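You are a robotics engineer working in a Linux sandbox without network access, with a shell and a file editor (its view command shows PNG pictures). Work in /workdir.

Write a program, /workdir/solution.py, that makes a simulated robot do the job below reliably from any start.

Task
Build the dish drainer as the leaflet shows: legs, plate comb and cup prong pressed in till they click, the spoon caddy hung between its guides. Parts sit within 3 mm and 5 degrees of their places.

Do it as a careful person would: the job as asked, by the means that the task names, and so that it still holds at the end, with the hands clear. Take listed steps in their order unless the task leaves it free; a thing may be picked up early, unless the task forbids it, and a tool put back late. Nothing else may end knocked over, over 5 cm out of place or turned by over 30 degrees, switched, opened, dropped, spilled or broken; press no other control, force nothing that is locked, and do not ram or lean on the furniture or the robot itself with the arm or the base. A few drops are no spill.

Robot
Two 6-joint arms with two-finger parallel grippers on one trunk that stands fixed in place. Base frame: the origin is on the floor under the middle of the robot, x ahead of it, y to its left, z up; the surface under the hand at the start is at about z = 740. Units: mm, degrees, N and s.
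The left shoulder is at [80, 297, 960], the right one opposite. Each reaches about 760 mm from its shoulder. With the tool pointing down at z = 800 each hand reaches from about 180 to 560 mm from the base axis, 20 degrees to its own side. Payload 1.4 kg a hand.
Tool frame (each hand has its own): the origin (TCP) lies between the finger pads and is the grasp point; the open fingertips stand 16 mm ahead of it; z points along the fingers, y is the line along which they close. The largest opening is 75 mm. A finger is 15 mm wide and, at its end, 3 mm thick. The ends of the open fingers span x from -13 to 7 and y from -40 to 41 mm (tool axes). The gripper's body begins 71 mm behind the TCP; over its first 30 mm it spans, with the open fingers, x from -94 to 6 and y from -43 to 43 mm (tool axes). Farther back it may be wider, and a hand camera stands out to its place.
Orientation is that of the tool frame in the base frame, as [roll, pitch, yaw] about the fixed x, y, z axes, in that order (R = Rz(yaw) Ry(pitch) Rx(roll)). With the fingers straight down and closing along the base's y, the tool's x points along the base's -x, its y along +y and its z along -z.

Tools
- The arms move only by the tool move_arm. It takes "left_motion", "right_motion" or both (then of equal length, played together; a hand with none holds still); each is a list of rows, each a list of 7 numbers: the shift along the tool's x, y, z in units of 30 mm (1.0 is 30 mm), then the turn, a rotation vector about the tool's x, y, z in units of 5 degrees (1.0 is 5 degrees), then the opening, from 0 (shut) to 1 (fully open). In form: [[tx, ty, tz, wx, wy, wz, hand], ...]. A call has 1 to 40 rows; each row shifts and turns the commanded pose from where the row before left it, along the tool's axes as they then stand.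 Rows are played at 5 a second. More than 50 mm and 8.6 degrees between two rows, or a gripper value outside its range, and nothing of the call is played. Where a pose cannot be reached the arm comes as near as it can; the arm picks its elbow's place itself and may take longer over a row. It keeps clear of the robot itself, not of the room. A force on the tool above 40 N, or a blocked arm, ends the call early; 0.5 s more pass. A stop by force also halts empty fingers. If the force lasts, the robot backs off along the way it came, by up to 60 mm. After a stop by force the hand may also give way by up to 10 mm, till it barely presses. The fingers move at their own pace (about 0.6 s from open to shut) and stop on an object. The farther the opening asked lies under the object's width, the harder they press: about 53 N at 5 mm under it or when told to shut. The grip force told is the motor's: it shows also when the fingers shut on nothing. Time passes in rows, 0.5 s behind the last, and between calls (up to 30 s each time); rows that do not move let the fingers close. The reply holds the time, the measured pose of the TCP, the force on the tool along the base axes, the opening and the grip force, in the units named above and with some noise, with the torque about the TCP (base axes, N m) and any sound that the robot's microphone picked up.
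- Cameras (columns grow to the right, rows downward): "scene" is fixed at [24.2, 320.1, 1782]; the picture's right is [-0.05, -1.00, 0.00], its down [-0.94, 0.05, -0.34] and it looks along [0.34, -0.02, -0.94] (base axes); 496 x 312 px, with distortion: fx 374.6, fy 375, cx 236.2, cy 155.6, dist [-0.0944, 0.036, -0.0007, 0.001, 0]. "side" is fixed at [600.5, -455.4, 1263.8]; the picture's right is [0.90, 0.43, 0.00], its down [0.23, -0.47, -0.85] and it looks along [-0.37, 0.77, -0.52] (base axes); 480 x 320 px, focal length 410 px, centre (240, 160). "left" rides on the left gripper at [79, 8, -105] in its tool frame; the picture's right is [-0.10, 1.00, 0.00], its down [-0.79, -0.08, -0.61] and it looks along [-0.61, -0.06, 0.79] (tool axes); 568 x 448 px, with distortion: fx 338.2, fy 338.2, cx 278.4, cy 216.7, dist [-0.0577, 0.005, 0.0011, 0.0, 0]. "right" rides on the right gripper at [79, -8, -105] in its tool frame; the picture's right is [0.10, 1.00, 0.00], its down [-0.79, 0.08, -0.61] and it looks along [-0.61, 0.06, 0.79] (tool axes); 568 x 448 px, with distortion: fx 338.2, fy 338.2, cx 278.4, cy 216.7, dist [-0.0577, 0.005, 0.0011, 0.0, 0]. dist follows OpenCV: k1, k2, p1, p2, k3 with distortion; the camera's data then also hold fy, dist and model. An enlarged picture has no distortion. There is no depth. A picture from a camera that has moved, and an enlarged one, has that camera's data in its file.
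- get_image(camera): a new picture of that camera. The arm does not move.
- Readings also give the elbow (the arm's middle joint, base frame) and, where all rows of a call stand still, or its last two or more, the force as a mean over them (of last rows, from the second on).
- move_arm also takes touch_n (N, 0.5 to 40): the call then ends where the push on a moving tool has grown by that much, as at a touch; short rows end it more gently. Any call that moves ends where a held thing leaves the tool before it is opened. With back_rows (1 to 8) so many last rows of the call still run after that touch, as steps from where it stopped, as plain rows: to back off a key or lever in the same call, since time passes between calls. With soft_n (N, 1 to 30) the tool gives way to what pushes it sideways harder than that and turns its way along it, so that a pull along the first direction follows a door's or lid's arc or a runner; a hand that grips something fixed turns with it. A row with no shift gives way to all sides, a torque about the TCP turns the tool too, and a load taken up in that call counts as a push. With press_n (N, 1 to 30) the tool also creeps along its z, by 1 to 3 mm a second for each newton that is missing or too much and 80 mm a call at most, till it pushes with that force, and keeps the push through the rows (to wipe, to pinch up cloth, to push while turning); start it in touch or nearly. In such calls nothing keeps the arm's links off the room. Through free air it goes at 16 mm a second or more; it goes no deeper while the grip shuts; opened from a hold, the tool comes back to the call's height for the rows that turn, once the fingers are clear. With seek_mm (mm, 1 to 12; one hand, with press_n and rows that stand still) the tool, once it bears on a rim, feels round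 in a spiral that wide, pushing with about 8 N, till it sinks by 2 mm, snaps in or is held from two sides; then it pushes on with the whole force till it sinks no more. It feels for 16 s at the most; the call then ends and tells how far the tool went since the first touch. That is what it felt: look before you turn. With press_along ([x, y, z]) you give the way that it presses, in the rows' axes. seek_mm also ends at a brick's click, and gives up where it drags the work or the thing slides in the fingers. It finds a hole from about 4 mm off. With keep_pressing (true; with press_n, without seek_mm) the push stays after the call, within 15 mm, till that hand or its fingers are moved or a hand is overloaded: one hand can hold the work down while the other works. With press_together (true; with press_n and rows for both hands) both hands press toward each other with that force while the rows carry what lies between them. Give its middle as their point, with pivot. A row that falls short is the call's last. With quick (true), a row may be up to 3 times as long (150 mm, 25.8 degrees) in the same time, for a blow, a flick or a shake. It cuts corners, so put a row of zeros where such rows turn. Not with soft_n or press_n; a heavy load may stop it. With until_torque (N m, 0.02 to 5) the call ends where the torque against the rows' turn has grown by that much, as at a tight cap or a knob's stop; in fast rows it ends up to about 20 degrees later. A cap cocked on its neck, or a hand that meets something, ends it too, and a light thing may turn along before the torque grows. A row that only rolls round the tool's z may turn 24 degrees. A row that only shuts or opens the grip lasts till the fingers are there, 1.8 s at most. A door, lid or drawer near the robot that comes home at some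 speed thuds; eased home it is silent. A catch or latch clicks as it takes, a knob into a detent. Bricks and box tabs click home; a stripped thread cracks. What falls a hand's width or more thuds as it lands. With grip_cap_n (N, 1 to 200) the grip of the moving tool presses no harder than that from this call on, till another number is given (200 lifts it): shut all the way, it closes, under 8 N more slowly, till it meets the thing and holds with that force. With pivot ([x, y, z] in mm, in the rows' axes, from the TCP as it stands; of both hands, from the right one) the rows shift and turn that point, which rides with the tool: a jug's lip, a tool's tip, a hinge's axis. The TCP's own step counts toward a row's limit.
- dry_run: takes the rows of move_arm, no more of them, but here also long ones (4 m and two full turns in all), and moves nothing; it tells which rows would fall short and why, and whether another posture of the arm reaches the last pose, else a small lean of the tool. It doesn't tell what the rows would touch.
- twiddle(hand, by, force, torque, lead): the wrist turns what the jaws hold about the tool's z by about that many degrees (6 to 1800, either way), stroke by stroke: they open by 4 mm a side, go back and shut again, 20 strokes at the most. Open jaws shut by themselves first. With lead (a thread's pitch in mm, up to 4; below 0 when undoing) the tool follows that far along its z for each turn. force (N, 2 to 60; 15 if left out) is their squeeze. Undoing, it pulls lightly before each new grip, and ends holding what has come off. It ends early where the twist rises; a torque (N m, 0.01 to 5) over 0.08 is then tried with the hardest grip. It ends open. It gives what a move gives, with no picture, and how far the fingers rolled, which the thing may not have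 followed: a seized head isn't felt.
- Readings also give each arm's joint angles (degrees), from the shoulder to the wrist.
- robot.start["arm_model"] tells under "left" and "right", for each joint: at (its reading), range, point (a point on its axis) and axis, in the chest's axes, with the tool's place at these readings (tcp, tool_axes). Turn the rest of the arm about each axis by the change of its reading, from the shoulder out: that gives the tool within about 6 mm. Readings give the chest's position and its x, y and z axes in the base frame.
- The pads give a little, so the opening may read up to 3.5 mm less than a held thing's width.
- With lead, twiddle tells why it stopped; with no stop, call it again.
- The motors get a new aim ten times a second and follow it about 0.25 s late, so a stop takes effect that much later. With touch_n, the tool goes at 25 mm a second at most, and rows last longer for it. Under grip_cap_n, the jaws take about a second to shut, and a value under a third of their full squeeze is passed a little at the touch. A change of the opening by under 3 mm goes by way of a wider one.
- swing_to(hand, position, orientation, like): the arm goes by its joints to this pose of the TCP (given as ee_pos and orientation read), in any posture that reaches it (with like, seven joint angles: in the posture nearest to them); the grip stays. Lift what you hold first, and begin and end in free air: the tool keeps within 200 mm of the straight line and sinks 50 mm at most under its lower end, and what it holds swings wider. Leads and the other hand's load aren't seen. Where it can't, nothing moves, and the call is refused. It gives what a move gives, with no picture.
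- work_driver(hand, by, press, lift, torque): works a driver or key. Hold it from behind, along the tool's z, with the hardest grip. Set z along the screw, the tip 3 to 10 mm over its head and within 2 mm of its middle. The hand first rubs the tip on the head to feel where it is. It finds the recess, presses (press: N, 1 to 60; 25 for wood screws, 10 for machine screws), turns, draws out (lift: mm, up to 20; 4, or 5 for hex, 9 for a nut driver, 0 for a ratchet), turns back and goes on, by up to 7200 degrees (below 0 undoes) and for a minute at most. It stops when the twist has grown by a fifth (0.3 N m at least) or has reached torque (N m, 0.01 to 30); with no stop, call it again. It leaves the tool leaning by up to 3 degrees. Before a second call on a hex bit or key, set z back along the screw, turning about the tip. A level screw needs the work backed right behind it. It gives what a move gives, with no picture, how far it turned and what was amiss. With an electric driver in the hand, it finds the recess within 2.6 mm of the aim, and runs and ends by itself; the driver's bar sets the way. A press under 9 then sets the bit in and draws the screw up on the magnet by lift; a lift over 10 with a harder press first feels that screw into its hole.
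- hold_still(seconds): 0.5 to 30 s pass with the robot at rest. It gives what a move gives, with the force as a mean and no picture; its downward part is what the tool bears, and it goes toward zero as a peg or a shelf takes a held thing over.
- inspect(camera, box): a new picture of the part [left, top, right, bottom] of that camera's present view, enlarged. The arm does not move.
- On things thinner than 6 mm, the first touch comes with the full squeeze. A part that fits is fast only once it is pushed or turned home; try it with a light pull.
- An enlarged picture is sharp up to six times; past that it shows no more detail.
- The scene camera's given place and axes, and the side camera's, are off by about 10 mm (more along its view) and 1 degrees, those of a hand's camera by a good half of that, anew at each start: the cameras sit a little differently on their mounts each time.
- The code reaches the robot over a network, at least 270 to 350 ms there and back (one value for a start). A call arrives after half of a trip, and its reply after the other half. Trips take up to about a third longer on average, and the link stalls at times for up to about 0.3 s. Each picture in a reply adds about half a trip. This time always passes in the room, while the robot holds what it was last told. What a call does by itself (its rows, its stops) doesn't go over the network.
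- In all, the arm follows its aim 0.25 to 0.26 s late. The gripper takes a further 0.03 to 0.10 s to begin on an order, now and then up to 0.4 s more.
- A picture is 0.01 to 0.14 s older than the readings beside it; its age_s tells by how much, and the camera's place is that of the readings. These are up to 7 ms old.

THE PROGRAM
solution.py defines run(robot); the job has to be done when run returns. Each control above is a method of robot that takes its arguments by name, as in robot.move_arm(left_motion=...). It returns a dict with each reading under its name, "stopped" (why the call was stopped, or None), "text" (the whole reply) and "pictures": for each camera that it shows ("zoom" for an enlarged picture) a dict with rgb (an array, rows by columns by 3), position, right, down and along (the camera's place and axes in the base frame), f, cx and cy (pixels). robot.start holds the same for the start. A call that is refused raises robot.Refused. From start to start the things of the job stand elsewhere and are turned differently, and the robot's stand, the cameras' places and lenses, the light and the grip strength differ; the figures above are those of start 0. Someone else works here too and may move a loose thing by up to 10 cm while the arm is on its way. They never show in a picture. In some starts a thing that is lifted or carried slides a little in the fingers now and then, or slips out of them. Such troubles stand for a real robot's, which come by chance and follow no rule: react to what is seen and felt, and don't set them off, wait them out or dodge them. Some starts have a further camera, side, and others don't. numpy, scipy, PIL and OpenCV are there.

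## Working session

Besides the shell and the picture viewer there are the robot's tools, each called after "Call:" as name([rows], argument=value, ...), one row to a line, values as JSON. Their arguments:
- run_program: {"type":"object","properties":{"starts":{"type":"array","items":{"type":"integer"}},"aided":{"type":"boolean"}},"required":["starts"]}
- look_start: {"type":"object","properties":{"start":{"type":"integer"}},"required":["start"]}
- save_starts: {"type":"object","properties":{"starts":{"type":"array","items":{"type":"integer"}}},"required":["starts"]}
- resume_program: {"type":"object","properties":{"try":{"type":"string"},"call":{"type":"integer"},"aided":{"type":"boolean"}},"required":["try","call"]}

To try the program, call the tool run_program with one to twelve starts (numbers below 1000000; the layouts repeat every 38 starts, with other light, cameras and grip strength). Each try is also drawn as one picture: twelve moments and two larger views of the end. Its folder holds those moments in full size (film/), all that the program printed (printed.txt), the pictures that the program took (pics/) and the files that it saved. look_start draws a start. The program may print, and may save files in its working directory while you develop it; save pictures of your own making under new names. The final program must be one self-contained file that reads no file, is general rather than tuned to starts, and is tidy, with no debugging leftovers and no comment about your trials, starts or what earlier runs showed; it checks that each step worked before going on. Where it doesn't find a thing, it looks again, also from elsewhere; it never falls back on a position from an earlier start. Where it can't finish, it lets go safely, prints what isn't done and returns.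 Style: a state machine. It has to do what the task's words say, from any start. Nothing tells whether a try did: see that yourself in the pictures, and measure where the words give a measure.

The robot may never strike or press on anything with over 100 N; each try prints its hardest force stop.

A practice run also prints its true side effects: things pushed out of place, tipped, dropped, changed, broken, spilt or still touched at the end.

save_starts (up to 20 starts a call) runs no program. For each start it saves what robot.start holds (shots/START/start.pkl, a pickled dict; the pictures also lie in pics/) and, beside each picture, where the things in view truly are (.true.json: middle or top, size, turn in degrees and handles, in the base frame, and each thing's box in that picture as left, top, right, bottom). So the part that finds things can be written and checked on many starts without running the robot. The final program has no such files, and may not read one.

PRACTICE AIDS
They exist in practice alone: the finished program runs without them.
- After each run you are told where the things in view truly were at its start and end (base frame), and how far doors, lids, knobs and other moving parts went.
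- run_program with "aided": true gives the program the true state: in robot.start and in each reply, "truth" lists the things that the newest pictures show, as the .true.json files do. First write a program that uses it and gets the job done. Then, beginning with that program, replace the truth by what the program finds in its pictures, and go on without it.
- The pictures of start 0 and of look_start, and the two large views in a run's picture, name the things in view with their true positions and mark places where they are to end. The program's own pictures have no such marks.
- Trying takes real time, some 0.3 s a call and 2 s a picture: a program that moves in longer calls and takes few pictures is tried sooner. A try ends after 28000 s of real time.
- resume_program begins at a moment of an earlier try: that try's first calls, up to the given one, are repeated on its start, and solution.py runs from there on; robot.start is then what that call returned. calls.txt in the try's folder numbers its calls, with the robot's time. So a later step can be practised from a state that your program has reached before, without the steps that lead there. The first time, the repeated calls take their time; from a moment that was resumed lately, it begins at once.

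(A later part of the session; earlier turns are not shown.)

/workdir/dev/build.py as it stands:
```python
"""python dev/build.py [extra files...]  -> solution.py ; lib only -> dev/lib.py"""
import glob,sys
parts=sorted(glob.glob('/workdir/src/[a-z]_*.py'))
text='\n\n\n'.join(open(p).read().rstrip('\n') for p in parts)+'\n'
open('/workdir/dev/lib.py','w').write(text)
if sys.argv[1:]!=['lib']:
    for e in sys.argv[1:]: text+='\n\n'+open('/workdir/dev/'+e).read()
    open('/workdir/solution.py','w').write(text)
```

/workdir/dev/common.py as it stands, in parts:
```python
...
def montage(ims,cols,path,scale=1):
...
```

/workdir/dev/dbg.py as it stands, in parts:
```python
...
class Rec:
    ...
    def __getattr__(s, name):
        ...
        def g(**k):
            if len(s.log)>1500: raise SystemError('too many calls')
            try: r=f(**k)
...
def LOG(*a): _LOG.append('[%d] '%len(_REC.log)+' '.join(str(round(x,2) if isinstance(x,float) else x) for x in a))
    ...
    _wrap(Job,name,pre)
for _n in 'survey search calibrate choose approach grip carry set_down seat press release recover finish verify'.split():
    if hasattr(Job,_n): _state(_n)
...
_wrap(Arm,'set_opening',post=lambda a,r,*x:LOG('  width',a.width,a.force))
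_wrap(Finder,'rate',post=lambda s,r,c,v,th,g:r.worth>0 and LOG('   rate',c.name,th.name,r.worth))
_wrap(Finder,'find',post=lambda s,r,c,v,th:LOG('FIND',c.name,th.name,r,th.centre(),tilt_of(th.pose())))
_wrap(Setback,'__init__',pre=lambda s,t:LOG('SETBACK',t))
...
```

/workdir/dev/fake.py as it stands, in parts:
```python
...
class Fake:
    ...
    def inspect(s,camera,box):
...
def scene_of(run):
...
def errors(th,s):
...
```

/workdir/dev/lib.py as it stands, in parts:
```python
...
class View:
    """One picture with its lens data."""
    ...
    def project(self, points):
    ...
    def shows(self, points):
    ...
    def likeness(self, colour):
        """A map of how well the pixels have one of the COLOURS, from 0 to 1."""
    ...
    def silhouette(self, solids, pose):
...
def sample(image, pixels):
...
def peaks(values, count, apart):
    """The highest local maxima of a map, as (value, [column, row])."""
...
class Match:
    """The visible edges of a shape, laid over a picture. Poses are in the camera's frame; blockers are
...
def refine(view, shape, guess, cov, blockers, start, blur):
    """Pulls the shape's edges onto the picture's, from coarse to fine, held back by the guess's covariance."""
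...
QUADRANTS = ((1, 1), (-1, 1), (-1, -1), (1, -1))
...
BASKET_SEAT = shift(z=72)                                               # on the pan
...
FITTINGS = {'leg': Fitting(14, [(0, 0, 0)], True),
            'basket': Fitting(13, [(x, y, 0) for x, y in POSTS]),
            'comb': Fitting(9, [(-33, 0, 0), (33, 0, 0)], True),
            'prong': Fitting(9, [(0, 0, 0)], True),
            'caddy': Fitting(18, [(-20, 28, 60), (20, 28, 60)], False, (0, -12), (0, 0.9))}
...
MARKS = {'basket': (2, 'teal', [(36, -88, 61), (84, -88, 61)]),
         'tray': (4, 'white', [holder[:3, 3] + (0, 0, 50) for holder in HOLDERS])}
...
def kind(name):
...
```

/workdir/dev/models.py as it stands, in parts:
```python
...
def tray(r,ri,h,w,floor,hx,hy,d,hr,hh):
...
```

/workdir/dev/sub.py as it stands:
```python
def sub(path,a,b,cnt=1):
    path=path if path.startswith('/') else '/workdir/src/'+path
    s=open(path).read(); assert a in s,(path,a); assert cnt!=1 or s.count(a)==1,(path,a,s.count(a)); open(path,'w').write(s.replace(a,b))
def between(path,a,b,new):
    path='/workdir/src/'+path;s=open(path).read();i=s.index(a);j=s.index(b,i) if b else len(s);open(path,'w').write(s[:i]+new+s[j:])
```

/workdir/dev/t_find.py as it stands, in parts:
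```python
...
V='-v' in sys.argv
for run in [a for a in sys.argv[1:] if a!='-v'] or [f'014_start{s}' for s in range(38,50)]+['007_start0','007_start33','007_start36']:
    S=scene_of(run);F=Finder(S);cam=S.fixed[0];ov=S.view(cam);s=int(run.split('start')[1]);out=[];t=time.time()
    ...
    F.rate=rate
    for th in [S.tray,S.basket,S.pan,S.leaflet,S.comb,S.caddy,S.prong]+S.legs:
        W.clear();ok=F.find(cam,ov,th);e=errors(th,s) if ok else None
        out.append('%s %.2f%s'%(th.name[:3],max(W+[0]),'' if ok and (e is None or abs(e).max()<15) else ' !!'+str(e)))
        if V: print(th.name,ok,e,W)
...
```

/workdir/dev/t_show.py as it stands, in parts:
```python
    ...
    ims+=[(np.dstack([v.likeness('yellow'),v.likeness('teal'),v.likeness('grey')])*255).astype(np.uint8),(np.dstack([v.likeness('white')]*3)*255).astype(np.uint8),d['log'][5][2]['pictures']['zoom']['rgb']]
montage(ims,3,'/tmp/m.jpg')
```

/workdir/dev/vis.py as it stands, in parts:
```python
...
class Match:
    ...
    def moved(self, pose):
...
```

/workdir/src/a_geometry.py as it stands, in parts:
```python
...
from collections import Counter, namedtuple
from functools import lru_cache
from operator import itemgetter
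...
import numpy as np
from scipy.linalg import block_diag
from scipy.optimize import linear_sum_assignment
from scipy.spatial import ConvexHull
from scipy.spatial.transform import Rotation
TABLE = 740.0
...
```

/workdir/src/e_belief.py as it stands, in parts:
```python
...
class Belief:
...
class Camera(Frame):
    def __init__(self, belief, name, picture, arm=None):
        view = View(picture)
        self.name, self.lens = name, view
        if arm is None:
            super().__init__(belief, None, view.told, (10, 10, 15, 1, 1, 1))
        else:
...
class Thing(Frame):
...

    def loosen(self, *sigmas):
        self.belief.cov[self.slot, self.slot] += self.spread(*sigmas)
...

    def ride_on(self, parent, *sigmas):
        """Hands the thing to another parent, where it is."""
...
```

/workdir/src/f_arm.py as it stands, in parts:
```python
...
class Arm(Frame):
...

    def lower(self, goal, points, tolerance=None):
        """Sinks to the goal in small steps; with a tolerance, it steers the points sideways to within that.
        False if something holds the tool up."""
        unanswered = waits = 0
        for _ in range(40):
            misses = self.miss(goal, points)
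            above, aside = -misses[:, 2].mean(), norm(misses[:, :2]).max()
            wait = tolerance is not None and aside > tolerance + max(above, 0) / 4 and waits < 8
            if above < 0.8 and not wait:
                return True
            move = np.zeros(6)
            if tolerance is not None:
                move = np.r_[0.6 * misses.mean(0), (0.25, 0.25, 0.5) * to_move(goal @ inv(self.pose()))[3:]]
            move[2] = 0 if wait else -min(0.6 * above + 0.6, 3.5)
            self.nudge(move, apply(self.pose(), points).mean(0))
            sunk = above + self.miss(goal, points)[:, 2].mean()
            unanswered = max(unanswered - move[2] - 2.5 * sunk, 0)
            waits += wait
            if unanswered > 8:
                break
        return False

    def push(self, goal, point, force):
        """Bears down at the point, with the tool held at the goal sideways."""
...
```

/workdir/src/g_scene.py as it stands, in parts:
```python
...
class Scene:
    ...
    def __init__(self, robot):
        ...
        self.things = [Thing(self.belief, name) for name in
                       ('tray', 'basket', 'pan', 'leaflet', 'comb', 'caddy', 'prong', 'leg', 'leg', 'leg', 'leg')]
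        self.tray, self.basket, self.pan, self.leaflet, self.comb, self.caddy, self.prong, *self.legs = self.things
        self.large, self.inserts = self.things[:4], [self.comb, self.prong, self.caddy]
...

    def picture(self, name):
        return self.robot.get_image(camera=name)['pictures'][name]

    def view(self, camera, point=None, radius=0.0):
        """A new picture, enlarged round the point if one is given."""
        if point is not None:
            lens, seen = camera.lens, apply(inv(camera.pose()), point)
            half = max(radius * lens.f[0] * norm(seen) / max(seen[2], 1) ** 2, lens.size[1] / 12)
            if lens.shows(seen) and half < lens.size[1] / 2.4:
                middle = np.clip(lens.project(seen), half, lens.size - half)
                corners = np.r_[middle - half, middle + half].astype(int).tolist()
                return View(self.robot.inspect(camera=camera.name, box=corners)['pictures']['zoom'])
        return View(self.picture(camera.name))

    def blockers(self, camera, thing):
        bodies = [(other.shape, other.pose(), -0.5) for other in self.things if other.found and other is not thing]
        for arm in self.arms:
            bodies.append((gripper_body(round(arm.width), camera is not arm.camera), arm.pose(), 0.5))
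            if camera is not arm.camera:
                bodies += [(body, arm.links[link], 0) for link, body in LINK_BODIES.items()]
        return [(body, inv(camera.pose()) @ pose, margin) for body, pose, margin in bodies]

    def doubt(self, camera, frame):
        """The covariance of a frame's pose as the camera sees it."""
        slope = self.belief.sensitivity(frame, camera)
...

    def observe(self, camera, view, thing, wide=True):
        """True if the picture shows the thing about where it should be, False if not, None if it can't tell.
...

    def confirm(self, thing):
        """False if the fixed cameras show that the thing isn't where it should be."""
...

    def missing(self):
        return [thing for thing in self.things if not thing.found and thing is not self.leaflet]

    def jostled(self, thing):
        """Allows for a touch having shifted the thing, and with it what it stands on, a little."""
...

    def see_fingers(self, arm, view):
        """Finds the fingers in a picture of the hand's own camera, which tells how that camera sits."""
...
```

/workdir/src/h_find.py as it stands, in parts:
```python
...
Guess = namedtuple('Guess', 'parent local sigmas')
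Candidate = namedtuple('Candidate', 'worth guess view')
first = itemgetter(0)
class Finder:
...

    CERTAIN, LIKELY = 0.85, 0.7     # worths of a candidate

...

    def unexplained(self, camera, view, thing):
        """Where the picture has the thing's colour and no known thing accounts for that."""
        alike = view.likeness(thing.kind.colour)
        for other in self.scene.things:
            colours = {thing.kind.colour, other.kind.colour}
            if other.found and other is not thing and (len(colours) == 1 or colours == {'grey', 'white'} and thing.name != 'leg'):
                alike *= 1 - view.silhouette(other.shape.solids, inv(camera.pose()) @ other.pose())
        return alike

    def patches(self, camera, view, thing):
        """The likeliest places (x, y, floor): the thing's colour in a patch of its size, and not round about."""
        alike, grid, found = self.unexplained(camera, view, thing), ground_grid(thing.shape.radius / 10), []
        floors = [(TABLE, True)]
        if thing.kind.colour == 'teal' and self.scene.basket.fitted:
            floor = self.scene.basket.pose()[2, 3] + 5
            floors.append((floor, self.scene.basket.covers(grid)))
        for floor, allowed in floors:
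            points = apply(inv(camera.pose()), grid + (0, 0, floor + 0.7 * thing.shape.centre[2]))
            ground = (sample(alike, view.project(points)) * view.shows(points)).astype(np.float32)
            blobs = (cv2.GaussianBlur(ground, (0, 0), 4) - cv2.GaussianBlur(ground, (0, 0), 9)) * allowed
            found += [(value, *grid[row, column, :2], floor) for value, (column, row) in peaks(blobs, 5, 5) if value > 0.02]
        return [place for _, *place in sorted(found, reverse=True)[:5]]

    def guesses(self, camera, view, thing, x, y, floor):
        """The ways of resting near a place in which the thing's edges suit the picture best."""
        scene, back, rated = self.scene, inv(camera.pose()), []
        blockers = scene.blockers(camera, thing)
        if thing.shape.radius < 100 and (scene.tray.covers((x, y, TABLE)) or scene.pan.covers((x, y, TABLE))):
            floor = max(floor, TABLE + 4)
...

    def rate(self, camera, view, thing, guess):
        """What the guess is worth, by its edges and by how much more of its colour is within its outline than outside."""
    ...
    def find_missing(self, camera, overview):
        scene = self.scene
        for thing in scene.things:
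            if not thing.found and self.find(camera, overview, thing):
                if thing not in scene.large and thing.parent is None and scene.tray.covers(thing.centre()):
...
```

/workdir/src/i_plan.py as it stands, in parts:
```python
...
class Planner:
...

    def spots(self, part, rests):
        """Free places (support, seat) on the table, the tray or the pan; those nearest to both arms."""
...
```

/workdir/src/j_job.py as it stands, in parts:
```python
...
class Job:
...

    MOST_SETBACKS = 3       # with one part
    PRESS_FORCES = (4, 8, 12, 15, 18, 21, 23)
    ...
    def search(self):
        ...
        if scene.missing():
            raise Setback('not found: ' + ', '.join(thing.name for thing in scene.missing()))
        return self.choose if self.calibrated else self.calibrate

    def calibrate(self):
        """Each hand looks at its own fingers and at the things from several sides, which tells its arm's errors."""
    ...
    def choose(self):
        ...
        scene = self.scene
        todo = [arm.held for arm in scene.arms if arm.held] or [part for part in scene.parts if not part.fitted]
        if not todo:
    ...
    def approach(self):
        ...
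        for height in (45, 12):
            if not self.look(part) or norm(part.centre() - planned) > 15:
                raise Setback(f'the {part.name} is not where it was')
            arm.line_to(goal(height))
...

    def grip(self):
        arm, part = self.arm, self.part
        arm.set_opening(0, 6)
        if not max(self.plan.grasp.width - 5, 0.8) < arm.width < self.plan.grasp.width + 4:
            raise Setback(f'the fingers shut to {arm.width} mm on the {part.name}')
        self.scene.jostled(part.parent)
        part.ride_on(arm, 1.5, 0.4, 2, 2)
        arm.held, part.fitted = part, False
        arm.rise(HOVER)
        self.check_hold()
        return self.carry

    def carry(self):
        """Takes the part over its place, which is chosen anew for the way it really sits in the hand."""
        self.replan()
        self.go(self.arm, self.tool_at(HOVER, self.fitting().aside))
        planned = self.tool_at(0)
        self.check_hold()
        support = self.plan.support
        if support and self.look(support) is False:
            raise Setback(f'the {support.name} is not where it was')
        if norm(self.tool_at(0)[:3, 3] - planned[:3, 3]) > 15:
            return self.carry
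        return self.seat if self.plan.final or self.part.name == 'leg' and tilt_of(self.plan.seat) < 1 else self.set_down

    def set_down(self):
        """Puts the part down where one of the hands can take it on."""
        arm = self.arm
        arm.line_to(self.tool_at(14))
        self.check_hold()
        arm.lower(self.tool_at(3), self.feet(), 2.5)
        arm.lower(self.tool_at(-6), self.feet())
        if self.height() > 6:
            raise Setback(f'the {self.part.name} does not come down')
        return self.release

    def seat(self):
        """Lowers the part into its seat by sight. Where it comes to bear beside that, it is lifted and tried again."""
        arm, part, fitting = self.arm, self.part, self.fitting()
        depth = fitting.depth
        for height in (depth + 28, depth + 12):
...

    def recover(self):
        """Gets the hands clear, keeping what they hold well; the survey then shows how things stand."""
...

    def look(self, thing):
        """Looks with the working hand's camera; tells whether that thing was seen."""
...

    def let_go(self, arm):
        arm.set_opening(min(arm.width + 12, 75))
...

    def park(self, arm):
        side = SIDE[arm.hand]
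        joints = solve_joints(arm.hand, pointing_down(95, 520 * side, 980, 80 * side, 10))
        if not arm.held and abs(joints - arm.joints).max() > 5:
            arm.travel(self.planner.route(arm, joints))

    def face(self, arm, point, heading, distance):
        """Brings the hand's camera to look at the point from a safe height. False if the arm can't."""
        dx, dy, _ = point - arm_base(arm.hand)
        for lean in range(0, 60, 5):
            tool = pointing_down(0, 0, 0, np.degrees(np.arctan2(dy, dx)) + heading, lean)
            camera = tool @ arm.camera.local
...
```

```bash
cd /workdir/dev; python - <<'EOF'
from sub import *
between('g_scene.py','    def view(','    def blockers','''    def view(self, camera, point=None, radius=0.0):
        """A picture, enlarged round the point if one is given. One taken since the arms last moved will do."""
        moment = max(arm.reply['time'] for arm in self.arms)
        if camera.moment != moment:
            camera.moment, camera.views = moment, []
        lens, corners, suitable = camera.lens, None, [view for view in camera.views if view.f[0] < 1.05 * camera.lens.f[0]]
        if point is not None:
            seen = apply(inv(camera.pose()), point)
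            half = max(radius * lens.f[0] * norm(seen) / max(seen[2], 1) ** 2, lens.size[1] / 12)
            if lens.shows(seen) and half < lens.size[1] / 2.4:
                middle = np.clip(lens.project(seen), half, lens.size - half)
                corners = np.r_[middle - half, middle + half].astype(int).tolist()
                suitable = [view for view in camera.views if view.f[0] > 0.35 * lens.f[0] * lens.size[1] / half
                            and view.shows(seen + 0.6 * radius * np.array([(1, 1, 0), (-1, -1, 0)])).all()]
        if not suitable:
            suitable = [View(self.robot.inspect(camera=camera.name, box=corners)['pictures']['zoom'] if corners
                             else self.picture(camera.name))]
            camera.views += suitable
        return suitable[-1]

''')
sub('e_belief.py',"        self.name, self.lens = name, view\n","        self.name, self.lens = name, view\n        self.moment, self.views = None, []\n")
between('g_scene.py','    def observe(','    def confirm','''    def observe(self, camera, view, thing):
        """True if the picture shows the thing about where it should be, False if not, None if it can't tell.
        The thing is taken to have shifted a little where that fits clearly better."""
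        best, best_slack = self.fit(camera, view, thing), None
        if best is None:
            return None
        shifts = ([(2, 2, 3, 3), (5, 6, 10, 6)] if thing.holder() else
                  [(2, 0.2, 0.1, 1)] * (best.amount > 60) if thing in self.large else [(2.5, 0.5, 1, 2)] * (not thing.fitted))
        for sigmas in shifts[:1 + (best.score < self.SURE)]:
            slack = thing.spread(*sigmas)
            fit = self.fit(camera, view, thing, slack)
            if fit.amount > 0.6 * best.amount and fit.score > max(best.score + 0.04, self.SEEN + 0.05) + 4 / (fit.amount + 10):
                best, best_slack = fit, slack
        if best.score < self.SEEN + 4 / (best.amount + 10):
            return False if best.score < self.SEEN - 4 / (best.amount + 10) else None
        if best_slack is not None:
            thing.unsettle(best_slack)
        thing.looks += thing.holder() is not None
        if thing.looks <= 3:
            self.accept(camera, thing, best)
        return True

    def observe_all(self, camera, view, target=None):
        """Observes all that a picture shows, a held thing first, then by how much shows of each. Small things other
        than the target are left out while they could be mistaken for each other."""
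        def rank(thing):
            shown = view.shows(apply(inv(camera.pose()) @ thing.pose(), thing.shape.cloud)).mean()
            return thing.holder() is not None, shown * thing.shape.radius

        return {thing: self.observe(camera, view, thing) for thing in sorted(self.things, key=rank, reverse=True)
                if thing.found and thing is not self.leaflet
                and (thing is target or thing in self.large or np.trace(self.doubt(camera, thing)[:3, :3]) < 150)}

''')
sub('g_scene.py',"[(2, 0.2, 0.1, 1)] * (best.amount > 60)","[(2, 0.2, 0.1, 1)] * bool(best.amount > 60)")
between('g_scene.py','    def jostled','    def see_fingers','')
between('e_belief.py','    def loosen','    def ride_on','''    def holder(self):
        return None if isinstance(self.parent, Thing) else self.parent

    def unsettle(self, cov):
        """Allows for the thing, and what it is fitted to, having moved."""
        self.looks = 0
        if self.fitted:
            self.parent.unsettle(adjoint(self.local) @ cov @ adjoint(self.local).T)
        else:
            self.belief.cov[self.slot, self.slot] += cov

    def jostle(self):
        self.unsettle(self.spread(0.7, 0, 0, 0.3))

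    def put(self, parent, local, *sigmas):
        """Forgets where the thing was; what it is fitted to comes along."""
        self.found = True
        if self.fitted:
            self.parent.put(parent, local @ inv(self.local), *sigmas)
        else:
            self.parent, self.local, self.looks = parent, local, 0
            self.belief.restate(self.slot, np.zeros((6, len(self.belief.cov))), self.spread(*sigmas))

''')
between('f_arm.py','    def lower(','    def push','''    def lower(self, goal, points, tolerance=None):
        """Sinks to the goal in small steps; with a tolerance, it steers the points sideways to within that.
        False if something holds the tool up."""
        unanswered, waits, free_force = 0, 0, self.force[2]
        for _ in range(40):
            misses = self.miss(goal, points)
            above, aside = -misses[:, 2].mean(), norm(misses[:, :2]).max()
            wait = tolerance is not None and aside > tolerance + max(above, 0) / 3 + waits / 10
            if above < 1 and not wait:
                return True
            move = np.zeros(6)
            if tolerance is not None:
                move = np.r_[0.55 * misses.mean(0), (0.25, 0.25, 0.5) * to_move(goal @ inv(self.pose()))[3:]]
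            move[2] = -min(0.6 * above, 0 if wait else 3.5)
            self.nudge(move, apply(self.pose(), points).mean(0))
            sunk = above + self.miss(goal, points)[:, 2].mean()
            unanswered = max(unanswered - move[2] - 2.5 * sunk, 0)
            waits += wait
            if unanswered > 8 or unanswered > 1 and self.force[2] > free_force + 4.5 or waits > 12:
                break
        return False

''')
between('h_find.py','    def unexplained','    def guesses','''    def unexplained(self, camera, view, thing):
        """Where the picture has the thing's colour and no known thing accounts for that."""
        alike = view.likeness(thing.kind.colour)
        for other in self.scene.things:
            colours = {thing.kind.colour, other.kind.colour}
            similar = len(colours) == 1 or colours == {'grey', 'white'} and thing.name != 'leg' or other.name == 'leaflet'
            if similar and other.found and other is not thing and not (thing.fitted and other is thing.parent):
                alike *= 1 - view.silhouette(other.shape.solids, inv(camera.pose()) @ other.pose())
        return alike

    def patches(self, camera, thing):
        """The likeliest places (x, y, floor): the thing's colour in a patch of its size, and not round about."""
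        basket, grid, found = self.scene.basket, ground_grid(thing.shape.radius / 10), []
        floors = [(TABLE + BASKET_SEAT[2, 3] * thing.fitted, True)]
        if thing in self.scene.inserts and basket.found:
            floors.append((basket.pose()[2, 3] + 5, basket.covers(grid)))
        self.scene.view(camera)
        maps = [(view, self.unexplained(camera, view, thing)) for view in sorted(camera.views, key=lambda view: view.f[0])]
        for floor, allowed in floors:
            points = apply(inv(camera.pose()), grid + (0, 0, floor + 0.7 * thing.shape.centre[2]))
            ground = np.zeros(grid.shape[:2], np.float32)
            for view, alike in maps:
                ground = np.where(view.shows(points), sample(alike, view.project(points)), ground)
            blobs = (cv2.GaussianBlur(ground, (0, 0), 4) - cv2.GaussianBlur(ground, (0, 0), 9)) * allowed
            found += [(value, *grid[row, column, :2], floor) for value, (column, row) in peaks(blobs, 4, 5) if value > 0.03]
        return [place for _, *place in sorted(found, reverse=True)[:4]]

''')
between('h_find.py','    def rate(',None,'''    def rate(self, camera, view, thing, guess, former):
        """What the guess is worth, by its edges and by how much more of its colour is within its outline than outside."""
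        thing.put(guess.parent, guess.local, *guess.sigmas)
        fit, thing.found = self.scene.fit(camera, view, thing), False
        if fit is None or fit.score < self.scene.SEEN + 6 / (fit.amount + 10):
            return Candidate(0.0, guess, view)
        alike, inside = self.unexplained(camera, view, thing), view.silhouette(thing.shape.solids, fit.pose)
        near = cv2.dilate(inside, np.ones((3, 3)), iterations=2 + int(np.sqrt(inside.sum()) / 12)) - inside
        agreement = (alike * inside).sum() / (inside.sum() + 1) - (alike * near).sum() / (near.sum() + 1)
        turn = self.turn_by_marks(camera, view, thing, fit.pose, former) if thing.name in MARKS else np.eye(4)
        if turn is None or agreement < 0.1:
            return Candidate(0.0, guess, view)
        worth = fit.score + min(agreement, 0.3) + 0.1 * agreement + 0.1 * (guess.parent is not None)
        return Candidate(worth, guess._replace(local=guess.local @ turn), view)

    def turn_by_marks(self, camera, view, thing, pose, former):
        """The turn that puts the thing's marks where the picture has them. Where that isn't clear, the one that comes
        nearest to its former pose, if it had one."""
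        count, colour, marks = MARKS[thing.name]
        log = np.log(view.smooth + 4)
        tint = cv2.dilate(log[..., 1] - log[..., 0] if colour == 'teal' else view.likeness(colour), np.ones((5, 5)))
        turns = [rot(2, 360 * k / count) for k in range(count)]
        shown = [sample(tint, view.project(apply(pose @ turn, marks))).min() for turn in turns]
        if np.diff(np.sort(shown))[-1] > 0.1:
            return turns[np.argmax(shown)]
        return None if former is None else max(turns, key=lambda turn: np.trace(inv(former) @ camera.pose() @ pose @ turn))

    def find(self, camera, thing):
        """Looks closely at the thing's seats, then at what may be it in the whole picture. True if it is found."""
        scene, best = self.scene, Candidate(0.0, None, None)
        former, thing.found = thing.pose(), False
        known = former if former[2, 3] > 0 else None
        for support, seat in [] if thing.fitted else scene.free_seats(thing):
            if best.worth < self.CERTAIN:
                view = scene.view(camera, apply(support.pose() @ seat, thing.shape.centre), thing.shape.radius + 15)
                best = max(best, self.rate(camera, view, thing, Guess(support, seat, (0.7, 1, 1.5, 1)), known), key=first)
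        for x, y, floor in self.patches(camera, thing) if best.worth < self.CERTAIN else ():
            if best.worth < self.CERTAIN:
                view = scene.view(camera, (x, y, floor + thing.shape.centre[2]), thing.shape.radius + 30)
                best = max([best] + [self.rate(camera, view, thing, guess, known)
                                     for guess in self.guesses(camera, view, thing, x, y, floor)], key=first)
        if best.worth > self.LIKELY:
            thing.put(best.guess.parent, best.guess.local, *best.guess.sigmas)
            if scene.observe(camera, best.view, thing):
                if thing not in scene.large and thing.parent is None and scene.tray.covers(thing.centre()):
                    thing.ride_on(scene.tray, 0, 0, 0, 0)
                return True
        thing.put(None, former, 5, 1, 1, 3)
        thing.found = False
        return False
''')
sub('h_find.py','CERTAIN, LIKELY = 0.85, 0.7 ','CERTAIN, LIKELY = 0.87, 0.72')
between('j_job.py','        for thing in scene.things:\n            if thing.found and not isinstance','    def calibrate','''        self.overview = self.overview or scene.view(scene.fixed[0])
        for thing in scene.loose():
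            if not (thing.found and scene.confirm(thing)):
                thing.fitted &= thing is scene.basket
                any(self.finder.find(camera, thing) for camera in scene.fixed)
        return self.search

    def search(self):
        """Looks with the hands' cameras for what the fixed ones didn't find."""
        scene = self.scene
        for arm, x, y, heading in SEARCH_VIEWS:
            arm = scene.arms[arm]
            if scene.missing() and not arm.held and self.face(arm, (x, y, TABLE), heading, 420):
                scene.observe_all(arm.camera, scene.view(arm.camera))
                for thing in scene.missing():
                    self.finder.find(arm.camera, thing)
        if scene.missing():
            scene.basket.fitted &= scene.basket.found
            raise Setback('not found: ' + ', '.join(thing.name for thing in scene.missing()), 3)
        return self.choose if self.calibrated else self.calibrate

''')
sub('j_job.py',"for thing in scene.missing()), 3)","for thing in scene.missing()))")
between('g_scene.py','    def missing','    def see_fingers','''    def loose(self):
        """The things that can get elsewhere by themselves; the basket stands for all that it is built up with."""
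        return [thing for thing in self.things if not thing.holder() and not (thing.fitted and FITTINGS[thing.name].clicks)
                and not (thing is self.pan and self.basket.fitted)]

    def missing(self):
        return [thing for thing in self.things if not thing.found and thing is not self.leaflet]

''')
between('j_job.py','    def grip(','    def recover','''    def grip(self):
        arm, part = self.arm, self.part
        arm.set_opening(0, 6)
        if not max(self.plan.grasp.width - 5, 0.8) < arm.width < self.plan.grasp.width + 4:
            raise Setback(f'the fingers shut to {arm.width} mm on the {part.name}')
        if part.parent:
            part.parent.jostle()
        part.ride_on(arm, 1.5, 0.4, 2, 2)
        arm.held, arm.sounds = part, ''
        arm.rise(HOVER)
        self.check_hold()
        return self.carry

    def carry(self):
        """Takes the part over its place, which is chosen anew for the way it really sits in the hand."""
        self.replan()
        self.go(self.arm, self.tool_at(HOVER, self.fitting().aside))
        if self.check_hold().get(self.plan.support) is False:
            raise Setback(f'the {self.plan.support.name} is not where it was')
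        return self.seat if self.plan.final or self.part.name == 'leg' and tilt_of(self.plan.seat) < 1 else self.set_down

    def set_down(self):
        """Puts the part down where one of the hands can take it on."""
        arm = self.arm
        arm.line_to(self.tool_at(14))
        self.check_hold()
        arm.lower(self.tool_at(4), self.feet(), 2.5)
        arm.lower(self.tool_at(-6), self.feet())
        if self.height() > 6:
            raise Setback(f'the {self.part.name} does not come down')
        return self.release

    def seat(self):
        """Lowers the part into its seat by sight. Where it comes to bear beside that, it is lifted and tried again."""
        arm, fitting = self.arm, self.fitting()
        depth = fitting.depth
        arm.line_to(self.tool_at(depth + 32, fitting.aside))
        self.check_hold()
        for offset in self.OFFSETS:
            arm.line_to(self.tool_at(depth + 16, np.divide(fitting.aside, 2)))
            if self.check_hold().get(self.plan.support) is False:
                raise Setback(f'the {self.plan.support.name} is not where it was')
            arm.lower(self.tool_at(depth + 8, offset), self.feet(), 1.5)
            self.check_hold(closely=True)
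            offset = np.add(offset, fitting.snug)
            arm.lower(self.tool_at(depth + 1.5, offset), self.feet(), 0.6 + norm(fitting.snug))
            arm.lower(self.tool_at(-4, offset), self.feet())
            self.plan.support.jostle()
            self.check_hold()
            if self.clicked() or self.height() < (depth - 3.5 if fitting.clicks else 3):
                return self.press if fitting.clicks and self.plan.final else self.release
            arm.line_to(self.tool_at(depth + 26))
        raise Setback(f'the {self.part.name} does not go in')

    def press(self):
        """Presses harder and harder till the part clicks."""
        arm, part, plan = self.arm, self.part, self.plan
        part.feel(plan.support, plan.seat, (0.5, 0.5, 30, 30, 30, 30))
        with suppress(Setback):     # far out, the arm stops short of the last forces
            for force in self.PRESS_FORCES:
                if not self.clicked():
                    arm.push(self.tool_at(0), part.pose()[:3, 3], force)
        if not self.clicked():
            return self.pull
        part.feel(plan.support, plan.seat, (0.3, 0.3, 0.5, 1, 1, 30))
        return self.release

    def pull(self):
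        """With no click heard, a light pull tells: a part that is fast stays down or takes its support along."""
        arm = self.arm
        arm.push(self.tool_at(0), self.part.centre(), 0)
        arm.rise(12)
        if self.check_hold().get(self.plan.support) is not False and self.height() > 4:
            raise Setback(f'the {self.part.name} does not click')
        arm.line_to(self.tool_at(0))
        arm.lower(self.tool_at(-4), self.feet())
        return self.release

    def release(self):
        """Eases off, lets go, and looks that the part stays as it should."""
        arm, part, plan = self.arm, self.part, self.plan
        arm.push(arm.pose(), part.centre(), 1)
        self.let_go(arm)
        part.ride_on(plan.support, 1.5, 1, 2, 1.5)
        part.feel(plan.support, plan.seat, np.full(6, 0.3) if plan.final else (30, 30, 0.5, 0.5, 0.5, 30))
        part.fitted = plan.final and self.fitting().clicks
        if plan.support:
            plan.support.jostle()
        arm.rise(HOVER)
        if self.look().get(part) is False:
            raise Setback(f'the {part.name} did not stay where it was put')
        return self.choose

''')
sub('j_job.py','''        todo = [arm.held''','''        for part in (scene.basket, scene.caddy):
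            part.fitted = any(scene.sits_at(part, *goal) for goal in scene.goals(part))
        todo = [arm.held''')
sub('g_scene.py','    def picture(','''    def sits_at(self, part, support, seat):
        off = to_move(inv(seat) @ part.local)
        return part.parent is support and norm(off[:3]) < 2.5 and norm(off[3:]) < min(4, 150 / part.shape.radius)

    def picture(''')
sub('j_job.py','if not self.look(part) or norm','if self.look().get(part) is False or norm')
sub('j_job.py','        self.look(part)\n','        self.look()\n')
between('j_job.py','    def look(','    def let_go','''    def clicked(self):
        return 'snap' in self.arm.sounds or 'click' in self.arm.sounds

    def look(self, *close_up):
        """Looks with the working hand's camera; tells for each thing whether it was seen."""
        return self.scene.observe_all(self.arm.camera, self.scene.view(self.arm.camera, *close_up), self.part)

    def check_hold(self, closely=False):
        """Sees how the part sits in the hand, and against what lies under it."""
        feet = apply(pose_on(self.plan.support, self.plan.seat), self.fitting().feet)
        seen = self.look(feet.mean(0) + (0, 0, 20), self.part.shape.radius) if closely else self.look()
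        if seen.get(self.part) is False and not closely:
            raise Setback(f'the {self.part.name} is not in the hand as it should be')
        return seen

''')
between('j_job.py','    def park(','    def face','''    def park(self, arm):
        """Turns the arm to its own side; with a load, only as far as there is table under that."""
        side = SIDE[arm.hand]
        joints = solve_joints(arm.hand, pointing_down(95, 520 * side, 980, 80 * side, 10))
        if arm.held:
            turned = [np.r_[yaw, arm.joints[1:]] for yaw in np.linspace(45 * side, arm.joints[0], 12)]
            joints = next((one for one in turned if self.planner.over_table(tool_pose(arm.hand, one)[:3, 3])), arm.joints)
        if abs(joints - arm.joints).max() > 5:
            arm.travel(self.planner.route(arm, joints))

''')
sub('i_plan.py','    def spots(','''    def over_table(self, point):
        return sample(self.table, self.cells(point[:2] + 50 * np.array(QUADRANTS))).all()

    def spots(''')
sub('a_geometry.py','from functools','from contextlib import suppress\nfrom functools')
sub('/workdir/dev/dbg.py',"s,r,c,v,th,g:","s,r,c,v,th,g,f:")
sub('/workdir/dev/dbg.py',"s,r,c,v,th:LOG('FIND'","s,r,c,th:LOG('FIND'")
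sub('/workdir/dev/dbg.py',"seat press release","seat press pull release")
sub('/workdir/dev/dbg.py',"len(s.log)>1500","len(s.log)>900")
EOF
sed -i 's/MOST_SETBACKS = 3/MOST_SETBACKS = 2/' ../src/j_job.py; python build.py dbg.py
sed -i 's/F.find(cam,ov,th)/F.find(cam,th)/; s/max()<15/max()<45/' t_find.py;  OPENBLAS_NUM_THREADS=1 python t_find.py 007_start0 007_start33 007_start36 014_start39 014_start43 014_start40 014_start49
```

```text
0 tra 0.98 bas 0.98 pan 1.03 lea 1.08 com 1.01 cad 1.11 pro 1.17 leg 1.18 leg 1.18 leg 1.10 leg 1.19 zooms 9 15s
33 tra 0.94 bas 0.98 !!None pan 1.01 lea 0.94 com 1.07 cad 1.11 pro 1.15 leg 1.18 leg 1.20 leg 1.18 leg 1.20 zooms 10 15s
36 tra 0.92 bas 0.96 pan 1.01 lea 0.90 com 1.02 cad 1.03 pro 1.09 leg 1.13 leg 1.12 leg 1.12 leg 1.12 zooms 11 22s
39 tra 0.00 !!None bas 1.08 pan 0.00 !!None lea 0.87 com 0.81 cad 0.00 !!None pro 0.00 !!None leg 0.00 !!None leg 0.00 !!None leg 0.00 !!None leg 0.00 !!None zooms 17 30s
43 tra 0.80 !![-28.1  83.6  -0.    2.2] bas 0.00 !!None pan 0.87 !![-42.7  82.4   0.1   2.8] lea 1.02 com 0.85 !![-24.3  81.9   0.6   3.2] cad 0.00 !!None pro 0.00 !!None leg 0.00 !!None leg 0.00 !!None leg 0.00 !!None leg 0.00 !!None zooms 18 22s
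40 tra 0.84 bas 0.99 pan 1.06 lea 0.78 com 0.80 cad 0.00 !!None pro 0.00 !!None leg 1.05 leg 1.07 leg 0.00 !!None leg 0.00 !!None zooms 19 16s
49 tra 0.79 bas 0.00 !!None pan 1.03 lea 0.86 com 1.07 cad 0.00 !!None pro 0.00 !!None leg 1.09 leg 1.08 leg 1.07 leg 0.00 !!None zooms 22 22s
```

```bash
cd /workdir/dev; python - <<'EOF'
from sub import *
sub('h_find.py',"'worth guess view')","'worth guess view pose', defaults=(0.0, None, None, None))")
sub('h_find.py',"Candidate(0.0, guess, view)","Candidate()",2)
sub('h_find.py',"Candidate(0.0, None, None)","Candidate()")
sub('h_find.py',"guess._replace(local=guess.local @ turn), view)","guess._replace(local=guess.local @ turn), view, fit.pose @ turn)")
between('h_find.py',"        if best.worth > self.LIKELY",None,'''        if best.worth > self.LIKELY:
            self.adopt(camera, thing, best)
        else:
            thing.put(None, former, 5, 1, 1, 3)
            thing.found = False
        return thing.found

    def adopt(self, camera, thing, candidate):
        """A guess that came from the picture itself says nothing of where the thing is; the fit alone does."""
        scene, (parent, local, (sideways, up, tilt, turn)) = self.scene, candidate.guess
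        thing.put(parent, local, sideways if parent else 100, up, tilt, turn if parent else 30)
        scene.accept(camera, thing, refine(candidate.view, thing.shape, inv(camera.pose()) @ thing.pose(),
                                           scene.doubt(camera, thing), scene.blockers(camera, thing), candidate.pose, 1))
        if thing not in scene.large and parent is None and scene.tray.covers(thing.centre()):
            thing.ride_on(scene.tray, 0, 0, 0, 0)
''')
EOF
python build.py dbg.py; cat > t1.py <<'EOF'
from fake import *
import sys
ims=[]
for s,n in ((43,'tray'),(43,'basket'),(49,'basket'),(39,'pan')):
    S=scene_of(f'014_start{s}');F=Finder(S);cam=S.fixed[0];th=getattr(S,n);f0=S.fit;fs=[]
    def fit(c,v,t,*a):
        f=f0(c,v,t,*a);f and fs.append((f,v));return f
    S.fit=fit;print(s,n,F.find(cam,th),errors(th,s),np.array(F.patches(cam,th))[:,:2].ravel(),[round(float(f.score),2) for f,v in fs][:12])
    f,v=max(fs,key=lambda x:x[0].score);im=v.rgb.copy();q=Match(v,th.shape,f.pose,[]).pixels.round().astype(int);im[q[:,1],q[:,0]]=(0,0,255);ims+=[im]
montage(ims,2,'/tmp/m.jpg')
EOF
OPENBLAS_NUM_THREADS=1 python t1.py
```

```text
43 tray True [-47.8  10.9  -0.    1.5] [444.6  10.9] [0.43, 0.43, 0.34, 0.23, 0.44, 0.19]
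43 basket True [-33.    5.4   0.    0.2] [ 150.   597.6  464.2  663.8  993.4  101.5  993.4 -526.9] [0.11, 0.1, 0.13, 0.14, 0.11, 0.12, 0.64, 0.64, 0.34, 0.3, 0.13, 0.13]
49 basket False [-431. -432. -740.  147.] [ 150.  -560.   348.5  895.3  150.   895.3  728.8  101.5] [0.08, 0.08, 0.08, 0.1, 0.05, 0.06, 0.18, 0.16, 0.13, 0.13, 0.1, 0.11]
39 pan True [-8.  -9.1 -0.  -0.9] [ 733.8  290.7  733.8    7.1  150.  -560.   400.2  107.2] [0.22, 0.19, 0.17, 0.19, 0.16, 0.19, 0.19, 0.14, 0.1, 0.17, 0.12, 0.18]
```

View /tmp/m.jpg

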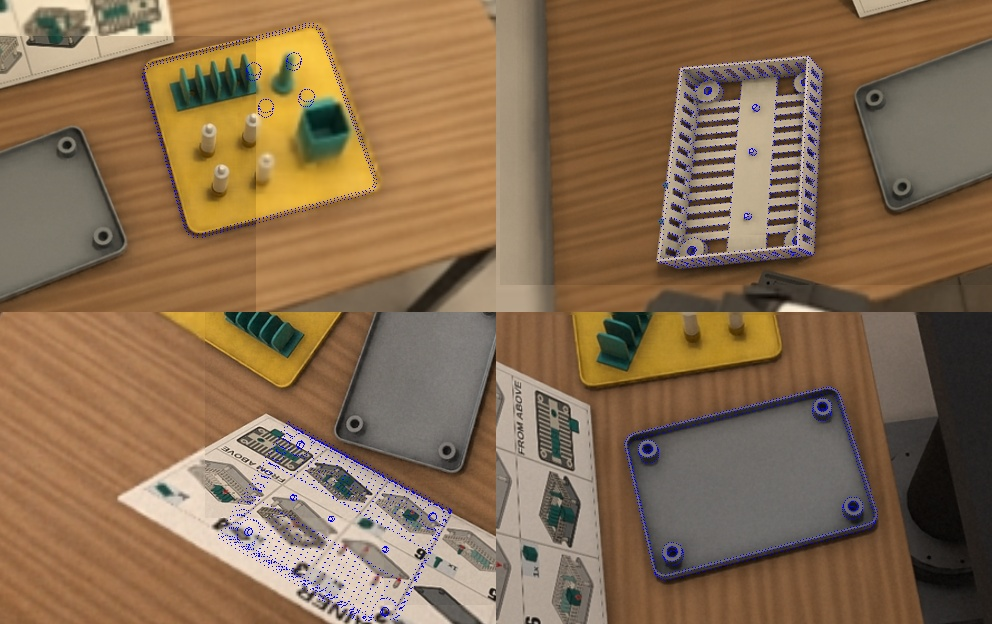

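```bash
cd /workdir/dev; python - <<'EOF'
from sub import *
sub('h_find.py',"""            blobs = (cv2.GaussianBlur(ground, (0, 0), 4) - cv2.GaussianBlur(ground, (0, 0), 9)) * allowed
""","""            around = [ndimage.shift(cv2.blur(ground, (3, 3)), (11 * np.cos(a), 11 * np.sin(a)), order=0, mode='nearest')
                      for a in np.arange(16) * np.pi / 8]
            blobs = (cv2.GaussianBlur(ground, (0, 0), 3.5) - np.sort(around, axis=0)[9:13].mean(0)) * allowed
""")
sub('a_geometry.py','from scipy.linalg','from scipy import ndimage\nfrom scipy.linalg')
sub('a_geometry.py','from scipy.optimize import linear_sum_assignment\n','')
sub('g_scene.py',"('tray', 'basket', 'pan', 'leaflet',","('tray', 'leaflet', 'basket', 'pan',")
sub('g_scene.py',"self.tray, self.basket, self.pan, self.leaflet,","self.tray, self.leaflet, self.basket, self.pan,")
EOF
python build.py dbg.py; sed -i 's/for th in \[S.tray,S.basket,S.pan,S.leaflet,S.comb,S.caddy,S.prong\]+S.legs/for th in S.things[:4 if "014" in run else 11]/' t_find.py; export OPENBLAS_NUM_THREADS=1; python t_find.py 014_start{38..43} > /tmp/a & python t_find.py 014_start{44..49} 007_start33; wait; cat /tmp/a
```

```text
44 tra 0.00 !!None lea 1.17 bas 0.92 pan 0.90 zooms 4 6s
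45 tra 0.93 lea 1.17 bas 0.00 !!None pan 1.00 zooms 5 10s
46 tra 0.79 lea 1.00 bas 0.93 pan 0.98 zooms 4 5s
47 tra 0.00 !!None lea 1.02 bas 0.99 pan 0.99 zooms 4 4s
48 tra 0.83 lea 1.03 bas 0.98 pan 1.09 zooms 4 5s
49 tra 0.79 lea 0.82 bas 1.00 pan 1.06 zooms 5 5s
33 tra 0.94 lea 0.97 bas 0.96 pan 1.05 com 1.08 cad 1.12 pro 1.13 leg 1.20 leg 1.21 leg 1.18 leg 1.21 zooms 8 13s
38 tra 0.82 lea 0.98 bas 0.86 pan 0.98 zooms 6 11s
39 tra 0.00 !!None lea 0.91 bas 0.96 pan 0.87 zooms 5 5s
40 tra 0.88 lea 0.97 bas 0.99 pan 1.10 zooms 4 5s
41 tra 0.84 lea 0.80 bas 0.94 pan 1.00 zooms 6 7s
42 tra 0.79 lea 1.04 bas 0.99 pan 1.04 zooms 4 4s
43 tra 0.79 !![-52.1 -11.1  -0.    1.4] lea 1.05 bas 0.97 !![-58.7  -2.2   0.    0.3] pan 0.95 !![-58.   -3.7   0.    0.3] zooms 4 4s
```

Call:
run_program(starts=[38,39,41,44,47,49], aided=true)

```text
start 38: the program ran to its end; ended at 550 s after 370 calls; force stops 0; side effects: none; picture: runs/016_start38/film.png
truly, at the start (base frame, mm): drainer drip pan middle [364.0, 339.0, 751.0], turned -105.0 degrees; drainer basket middle [432.0, 677.0, 772.0], turned 161.0 degrees; spoon caddy middle [381.0, -71.0, 782.0], turned -84.0 degrees; drainer leg middle [330.0, 74.0, 784.0], turned 96.0 degrees; drainer leg middle [337.0, 15.0, 784.0], turned 96.0 degrees; drainer leg middle [390.0, 81.0, 784.0], turned 96.0 degrees; drainer leg middle [397.0, 21.0, 784.0], turned 96.0 degrees; plate comb middle [483.0, 56.0, 771.0], turned -84.0 degrees; cup prong middle [497.0, -63.0, 787.0], turned 96.0 degrees; yellow parts tray middle [419.0, 4.0, 750.0], turned -84.0 degrees; drainer leaflet middle [680.0, 310.0, 873.0], turned -90.0 degrees
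truly, at the end (base frame, mm): drainer drip pan middle [365.0, 339.0, 751.0], turned -104.0 degrees; drainer basket middle [365.0, 339.0, 844.0], turned -105.0 degrees; spoon caddy middle [242.0, 309.0, 835.0], turned -105.0 degrees; drainer leg middle [461.0, 432.0, 787.0], turned 136.0 degrees; drainer leg middle [404.0, 210.0, 787.0], turned 121.0 degrees; drainer leg middle [326.0, 468.0, 787.0], turned 151.0 degrees; drainer leg middle [268.0, 245.0, 787.0], turned 106.0 degrees; plate comb middle [378.0, 387.0, 844.0], turned 75.0 degrees; cup prong middle [346.0, 266.0, 860.0], turned 126.0 degrees
The dish drainer is built.
 leg:l(2)*12 leg:l(2)*12 leg:l(1)*12 leg:l(1)*12 bas:l(1) com:l(0) pro:l(6)(5)*15 cad:l(1) | wall 680 cpu 53

start 39: the program ran to its end; ended at 924 s after 612 calls; force stops 0; side effects: none; picture: runs/016_start39/film.png
truly, at the start (base frame, mm): drainer drip pan middle [405.0, 130.0, 751.0], turned 7.0 degrees; drainer basket middle [396.0, 508.0, 772.0], turned 103.0 degrees; spoon caddy middle [445.0, -232.0, 782.0], turned -153.0 degrees; drainer leg middle [393.0, -91.0, 784.0], turned 92.0 degrees; drainer leg middle [395.0, -151.0, 784.0], turned 92.0 degrees; drainer leg middle [453.0, -89.0, 784.0], turned 92.0 degrees; drainer leg middle [455.0, -149.0, 784.0], turned 92.0 degrees; plate comb middle [537.0, -110.0, 771.0], turned 63.0 degrees; cup prong middle [548.0, -241.0, 787.0], turned 92.0 degrees; yellow parts tray middle [476.0, -168.0, 750.0], turned -88.0 degrees
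truly, at the end (base frame, mm): drainer drip pan middle [408.0, 144.0, 751.0], turned 8.0 degrees; drainer basket middle [408.0, 145.0, 844.0], turned 8.0 degrees; spoon caddy middle [483.0, 43.0, 835.0], turned 8.0 degrees; drainer leg middle [512.0, 230.0, 787.0], turned 128.0 degrees; drainer leg middle [532.0, 92.0, 787.0], turned 113.0 degrees; plate comb middle [359.0, 138.0, 844.0], turned 8.0 degrees; cup prong middle [483.0, 156.0, 861.0], turned 131.0 degrees
approach: the basket is not where it was
The dish drainer is built.
 leg:l(1)*12 leg:l(1)*12 leg:r(3)*8 leg:r(2)*12 bas:l! bas:l(3)(1) com:r(1) pro:r(6)(6)(5)*12 cad:r(7)(6)(6)(8)(7)(8)(2) | wall 1245 cpu 113

start 41: the program ran to its end; ended at 764 s after 487 calls; force stops 0; side effects: none; picture: runs/016_start41/film.png
truly, at the start (base frame, mm): drainer drip pan middle [530.0, 148.0, 751.0], turned -96.0 degrees; drainer basket middle [591.0, 546.0, 772.0], turned -27.0 degrees; spoon caddy middle [521.0, -227.0, 782.0], turned -89.0 degrees; drainer leg middle [485.0, -78.0, 784.0], turned 91.0 degrees; drainer leg middle [486.0, -138.0, 784.0], turned 91.0 degrees; drainer leg middle [545.0, -77.0, 784.0], turned 91.0 degrees; drainer leg middle [546.0, -137.0, 784.0], turned 91.0 degrees; plate comb middle [635.0, -111.0, 771.0], turned -89.0 degrees; cup prong middle [637.0, -231.0, 787.0], turned 91.0 degrees; yellow parts tray middle [566.0, -157.0, 750.0], turned -89.0 degrees
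truly, at the end (base frame, mm): drainer drip pan middle [535.0, 146.0, 751.0], turned -95.0 degrees; drainer basket middle [503.0, 148.0, 791.0], turned -95.0 degrees; spoon caddy middle [521.0, -227.0, 782.0], turned -89.0 degrees; drainer leg middle [614.0, 255.0, 787.0], turned 130.0 degrees; drainer leg middle [475.0, 267.0, 787.0], turned 130.0 degrees; drainer leg middle [594.0, 25.0, 787.0], turned 115.0 degrees; drainer leg middle [455.0, 38.0, 787.0], turned 116.0 degrees; plate comb middle [508.0, 198.0, 792.0], turned -95.0 degrees; cup prong middle [515.0, 88.0, 806.0], turned 98.0 degrees
seat: the basket is not where it was
carry: the basket is not where it was
carry: the basket is not where it was
Not fitted: prong, caddy
 leg:l(1)*12 leg:l(1)*12 leg:l(2)*12 leg:r(13)(2)*12 bas:l(14)(2) com:r_ com:l(1) pro:r(6)!!(60)(20)(-20)(-52) | wall 796 cpu 62

start 44: the program ran to its end; ended at 585 s after 376 calls; force stops 0; side effects: none; picture: runs/016_start44/film.png
truly, at the start (base frame, mm): drainer drip pan middle [442.0, 344.0, 751.0], turned -91.0 degrees; drainer basket middle [451.0, 712.0, 772.0], turned -54.0 degrees; spoon caddy middle [411.0, -116.0, 782.0], turned -82.0 degrees; drainer leg middle [356.0, 28.0, 784.0], turned 98.0 degrees; drainer leg middle [365.0, -32.0, 784.0], turned 98.0 degrees; drainer leg middle [416.0, 36.0, 784.0], turned 98.0 degrees; drainer leg middle [424.0, -23.0, 784.0], turned 98.0 degrees; plate comb middle [510.0, 14.0, 771.0], turned -82.0 degrees; cup prong middle [511.0, -108.0, 787.0], turned 76.0 degrees; yellow parts tray middle [447.0, -40.0, 750.0], turned -82.0 degrees
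truly, at the end (base frame, mm): drainer drip pan middle [442.0, 344.0, 751.0], turned -91.0 degrees; drainer basket middle [443.0, 343.0, 844.0], turned -91.0 degrees; spoon caddy middle [330.0, 285.0, 835.0], turned -91.0 degrees; drainer leg middle [515.0, 457.0, 787.0], turned 163.0 degrees; drainer leg middle [510.0, 227.0, 787.0], turned 134.0 degrees; drainer leg middle [375.0, 460.0, 787.0], turned 149.0 degrees; drainer leg middle [370.0, 230.0, 787.0], turned 119.0 degrees; plate comb middle [444.0, 393.0, 844.0], turned 89.0 degrees; cup prong middle [441.0, 268.0, 860.0], turned 104.0 degrees
The dish drainer is built.
 leg:l(1)*12 leg:l(1)*12 leg:l(14)(1)*8 leg:l(1)*12 bas:l(1) com:l(0) pro:l(5)*12 cad:l(1) | wall 694 cpu 50

start 47: the program ran to its end; ended at 814 s after 515 calls; force stops 0; side effects: none; picture: runs/016_start47/film.png
truly, at the start (base frame, mm): drainer drip pan middle [544.0, 108.0, 751.0], turned -172.0 degrees; drainer basket middle [551.0, 493.0, 772.0], turned -76.0 degrees; spoon caddy middle [498.0, -284.0, 782.0], turned -93.0 degrees; drainer leg middle [471.0, -133.0, 784.0], turned 87.0 degrees; drainer leg middle [468.0, -193.0, 784.0], turned 87.0 degrees; drainer leg middle [531.0, -136.0, 784.0], turned 87.0 degrees; drainer leg middle [528.0, -196.0, 784.0], turned 87.0 degrees; plate comb middle [619.0, -175.0, 771.0], turned -93.0 degrees; cup prong middle [623.0, -287.0, 787.0], turned -110.0 degrees; yellow parts tray middle [547.0, -217.0, 750.0], turned -93.0 degrees
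truly, at the end (base frame, mm): drainer drip pan middle [554.0, 105.0, 751.0], turned -172.0 degrees; drainer basket middle [554.0, 104.0, 844.0], turned -172.0 degrees; spoon caddy middle [479.0, 207.0, 835.0], turned -172.0 degrees; drainer leg middle [659.0, 190.0, 787.0], turned 128.0 degrees; drainer leg middle [677.0, 51.0, 787.0], turned 112.0 degrees; drainer leg middle [431.0, 159.0, 787.0], turned 127.0 degrees; drainer leg middle [449.0, 21.0, 787.0], turned 113.0 degrees; plate comb middle [604.0, 111.0, 844.0], turned 8.0 degrees; cup prong middle [480.0, 95.0, 860.0], turned -103.0 degrees
set_down: the caddy is not in the hand as it should be
The dish drainer is built.
 leg:l(16)(14)(1)*8 leg:l(1) leg:r(2)*12 leg:r(0)*8 bas:l(1) com:r_ com:l(0) pro:r(5)*12 cad:r_!_ cad:l(6)(1) | wall 912 cpu 68

start 49: the program ran to its end; ended at 710 s after 460 calls; force stops 0; side effects: none; picture: runs/016_start49/film.png
truly, at the start (base frame, mm): drainer drip pan middle [462.0, 125.0, 751.0], turned 11.0 degrees; drainer basket middle [431.0, 432.0, 772.0], turned -147.0 degrees; spoon caddy middle [398.0, -232.0, 782.0], turned -94.0 degrees; drainer leg middle [375.0, -80.0, 784.0], turned 86.0 degrees; drainer leg middle [370.0, -139.0, 784.0], turned 86.0 degrees; drainer leg middle [434.0, -84.0, 784.0], turned 86.0 degrees; drainer leg middle [430.0, -144.0, 784.0], turned 86.0 degrees; plate comb middle [522.0, -125.0, 771.0], turned -94.0 degrees; cup prong middle [513.0, -245.0, 787.0], turned 86.0 degrees; yellow parts tray middle [449.0, -165.0, 750.0], turned -94.0 degrees
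truly, at the end (base frame, mm): drainer drip pan middle [463.0, 124.0, 751.0], turned 11.0 degrees; drainer basket middle [464.0, 124.0, 844.0], turned -169.0 degrees; spoon caddy middle [384.0, 222.0, 835.0], turned -169.0 degrees; drainer leg middle [563.0, 215.0, 787.0], turned 131.0 degrees; drainer leg middle [337.0, 171.0, 787.0], turned 116.0 degrees; drainer leg middle [590.0, 77.0, 787.0], turned 116.0 degrees; drainer leg middle [364.0, 34.0, 787.0], turned 116.0 degrees; plate comb middle [513.0, 133.0, 844.0], turned -169.0 degrees; cup prong middle [390.0, 110.0, 860.0], turned 142.0 degrees
The dish drainer is built.
 leg:l(2)*12 leg:l(1)*12 leg:l(1)*8 leg:r(2)*8 bas:l(2) com:l(0) pro:r(5)*12 cad:r_ cad:l(1) cad:l(-0) | wall 805 cpu 62
```

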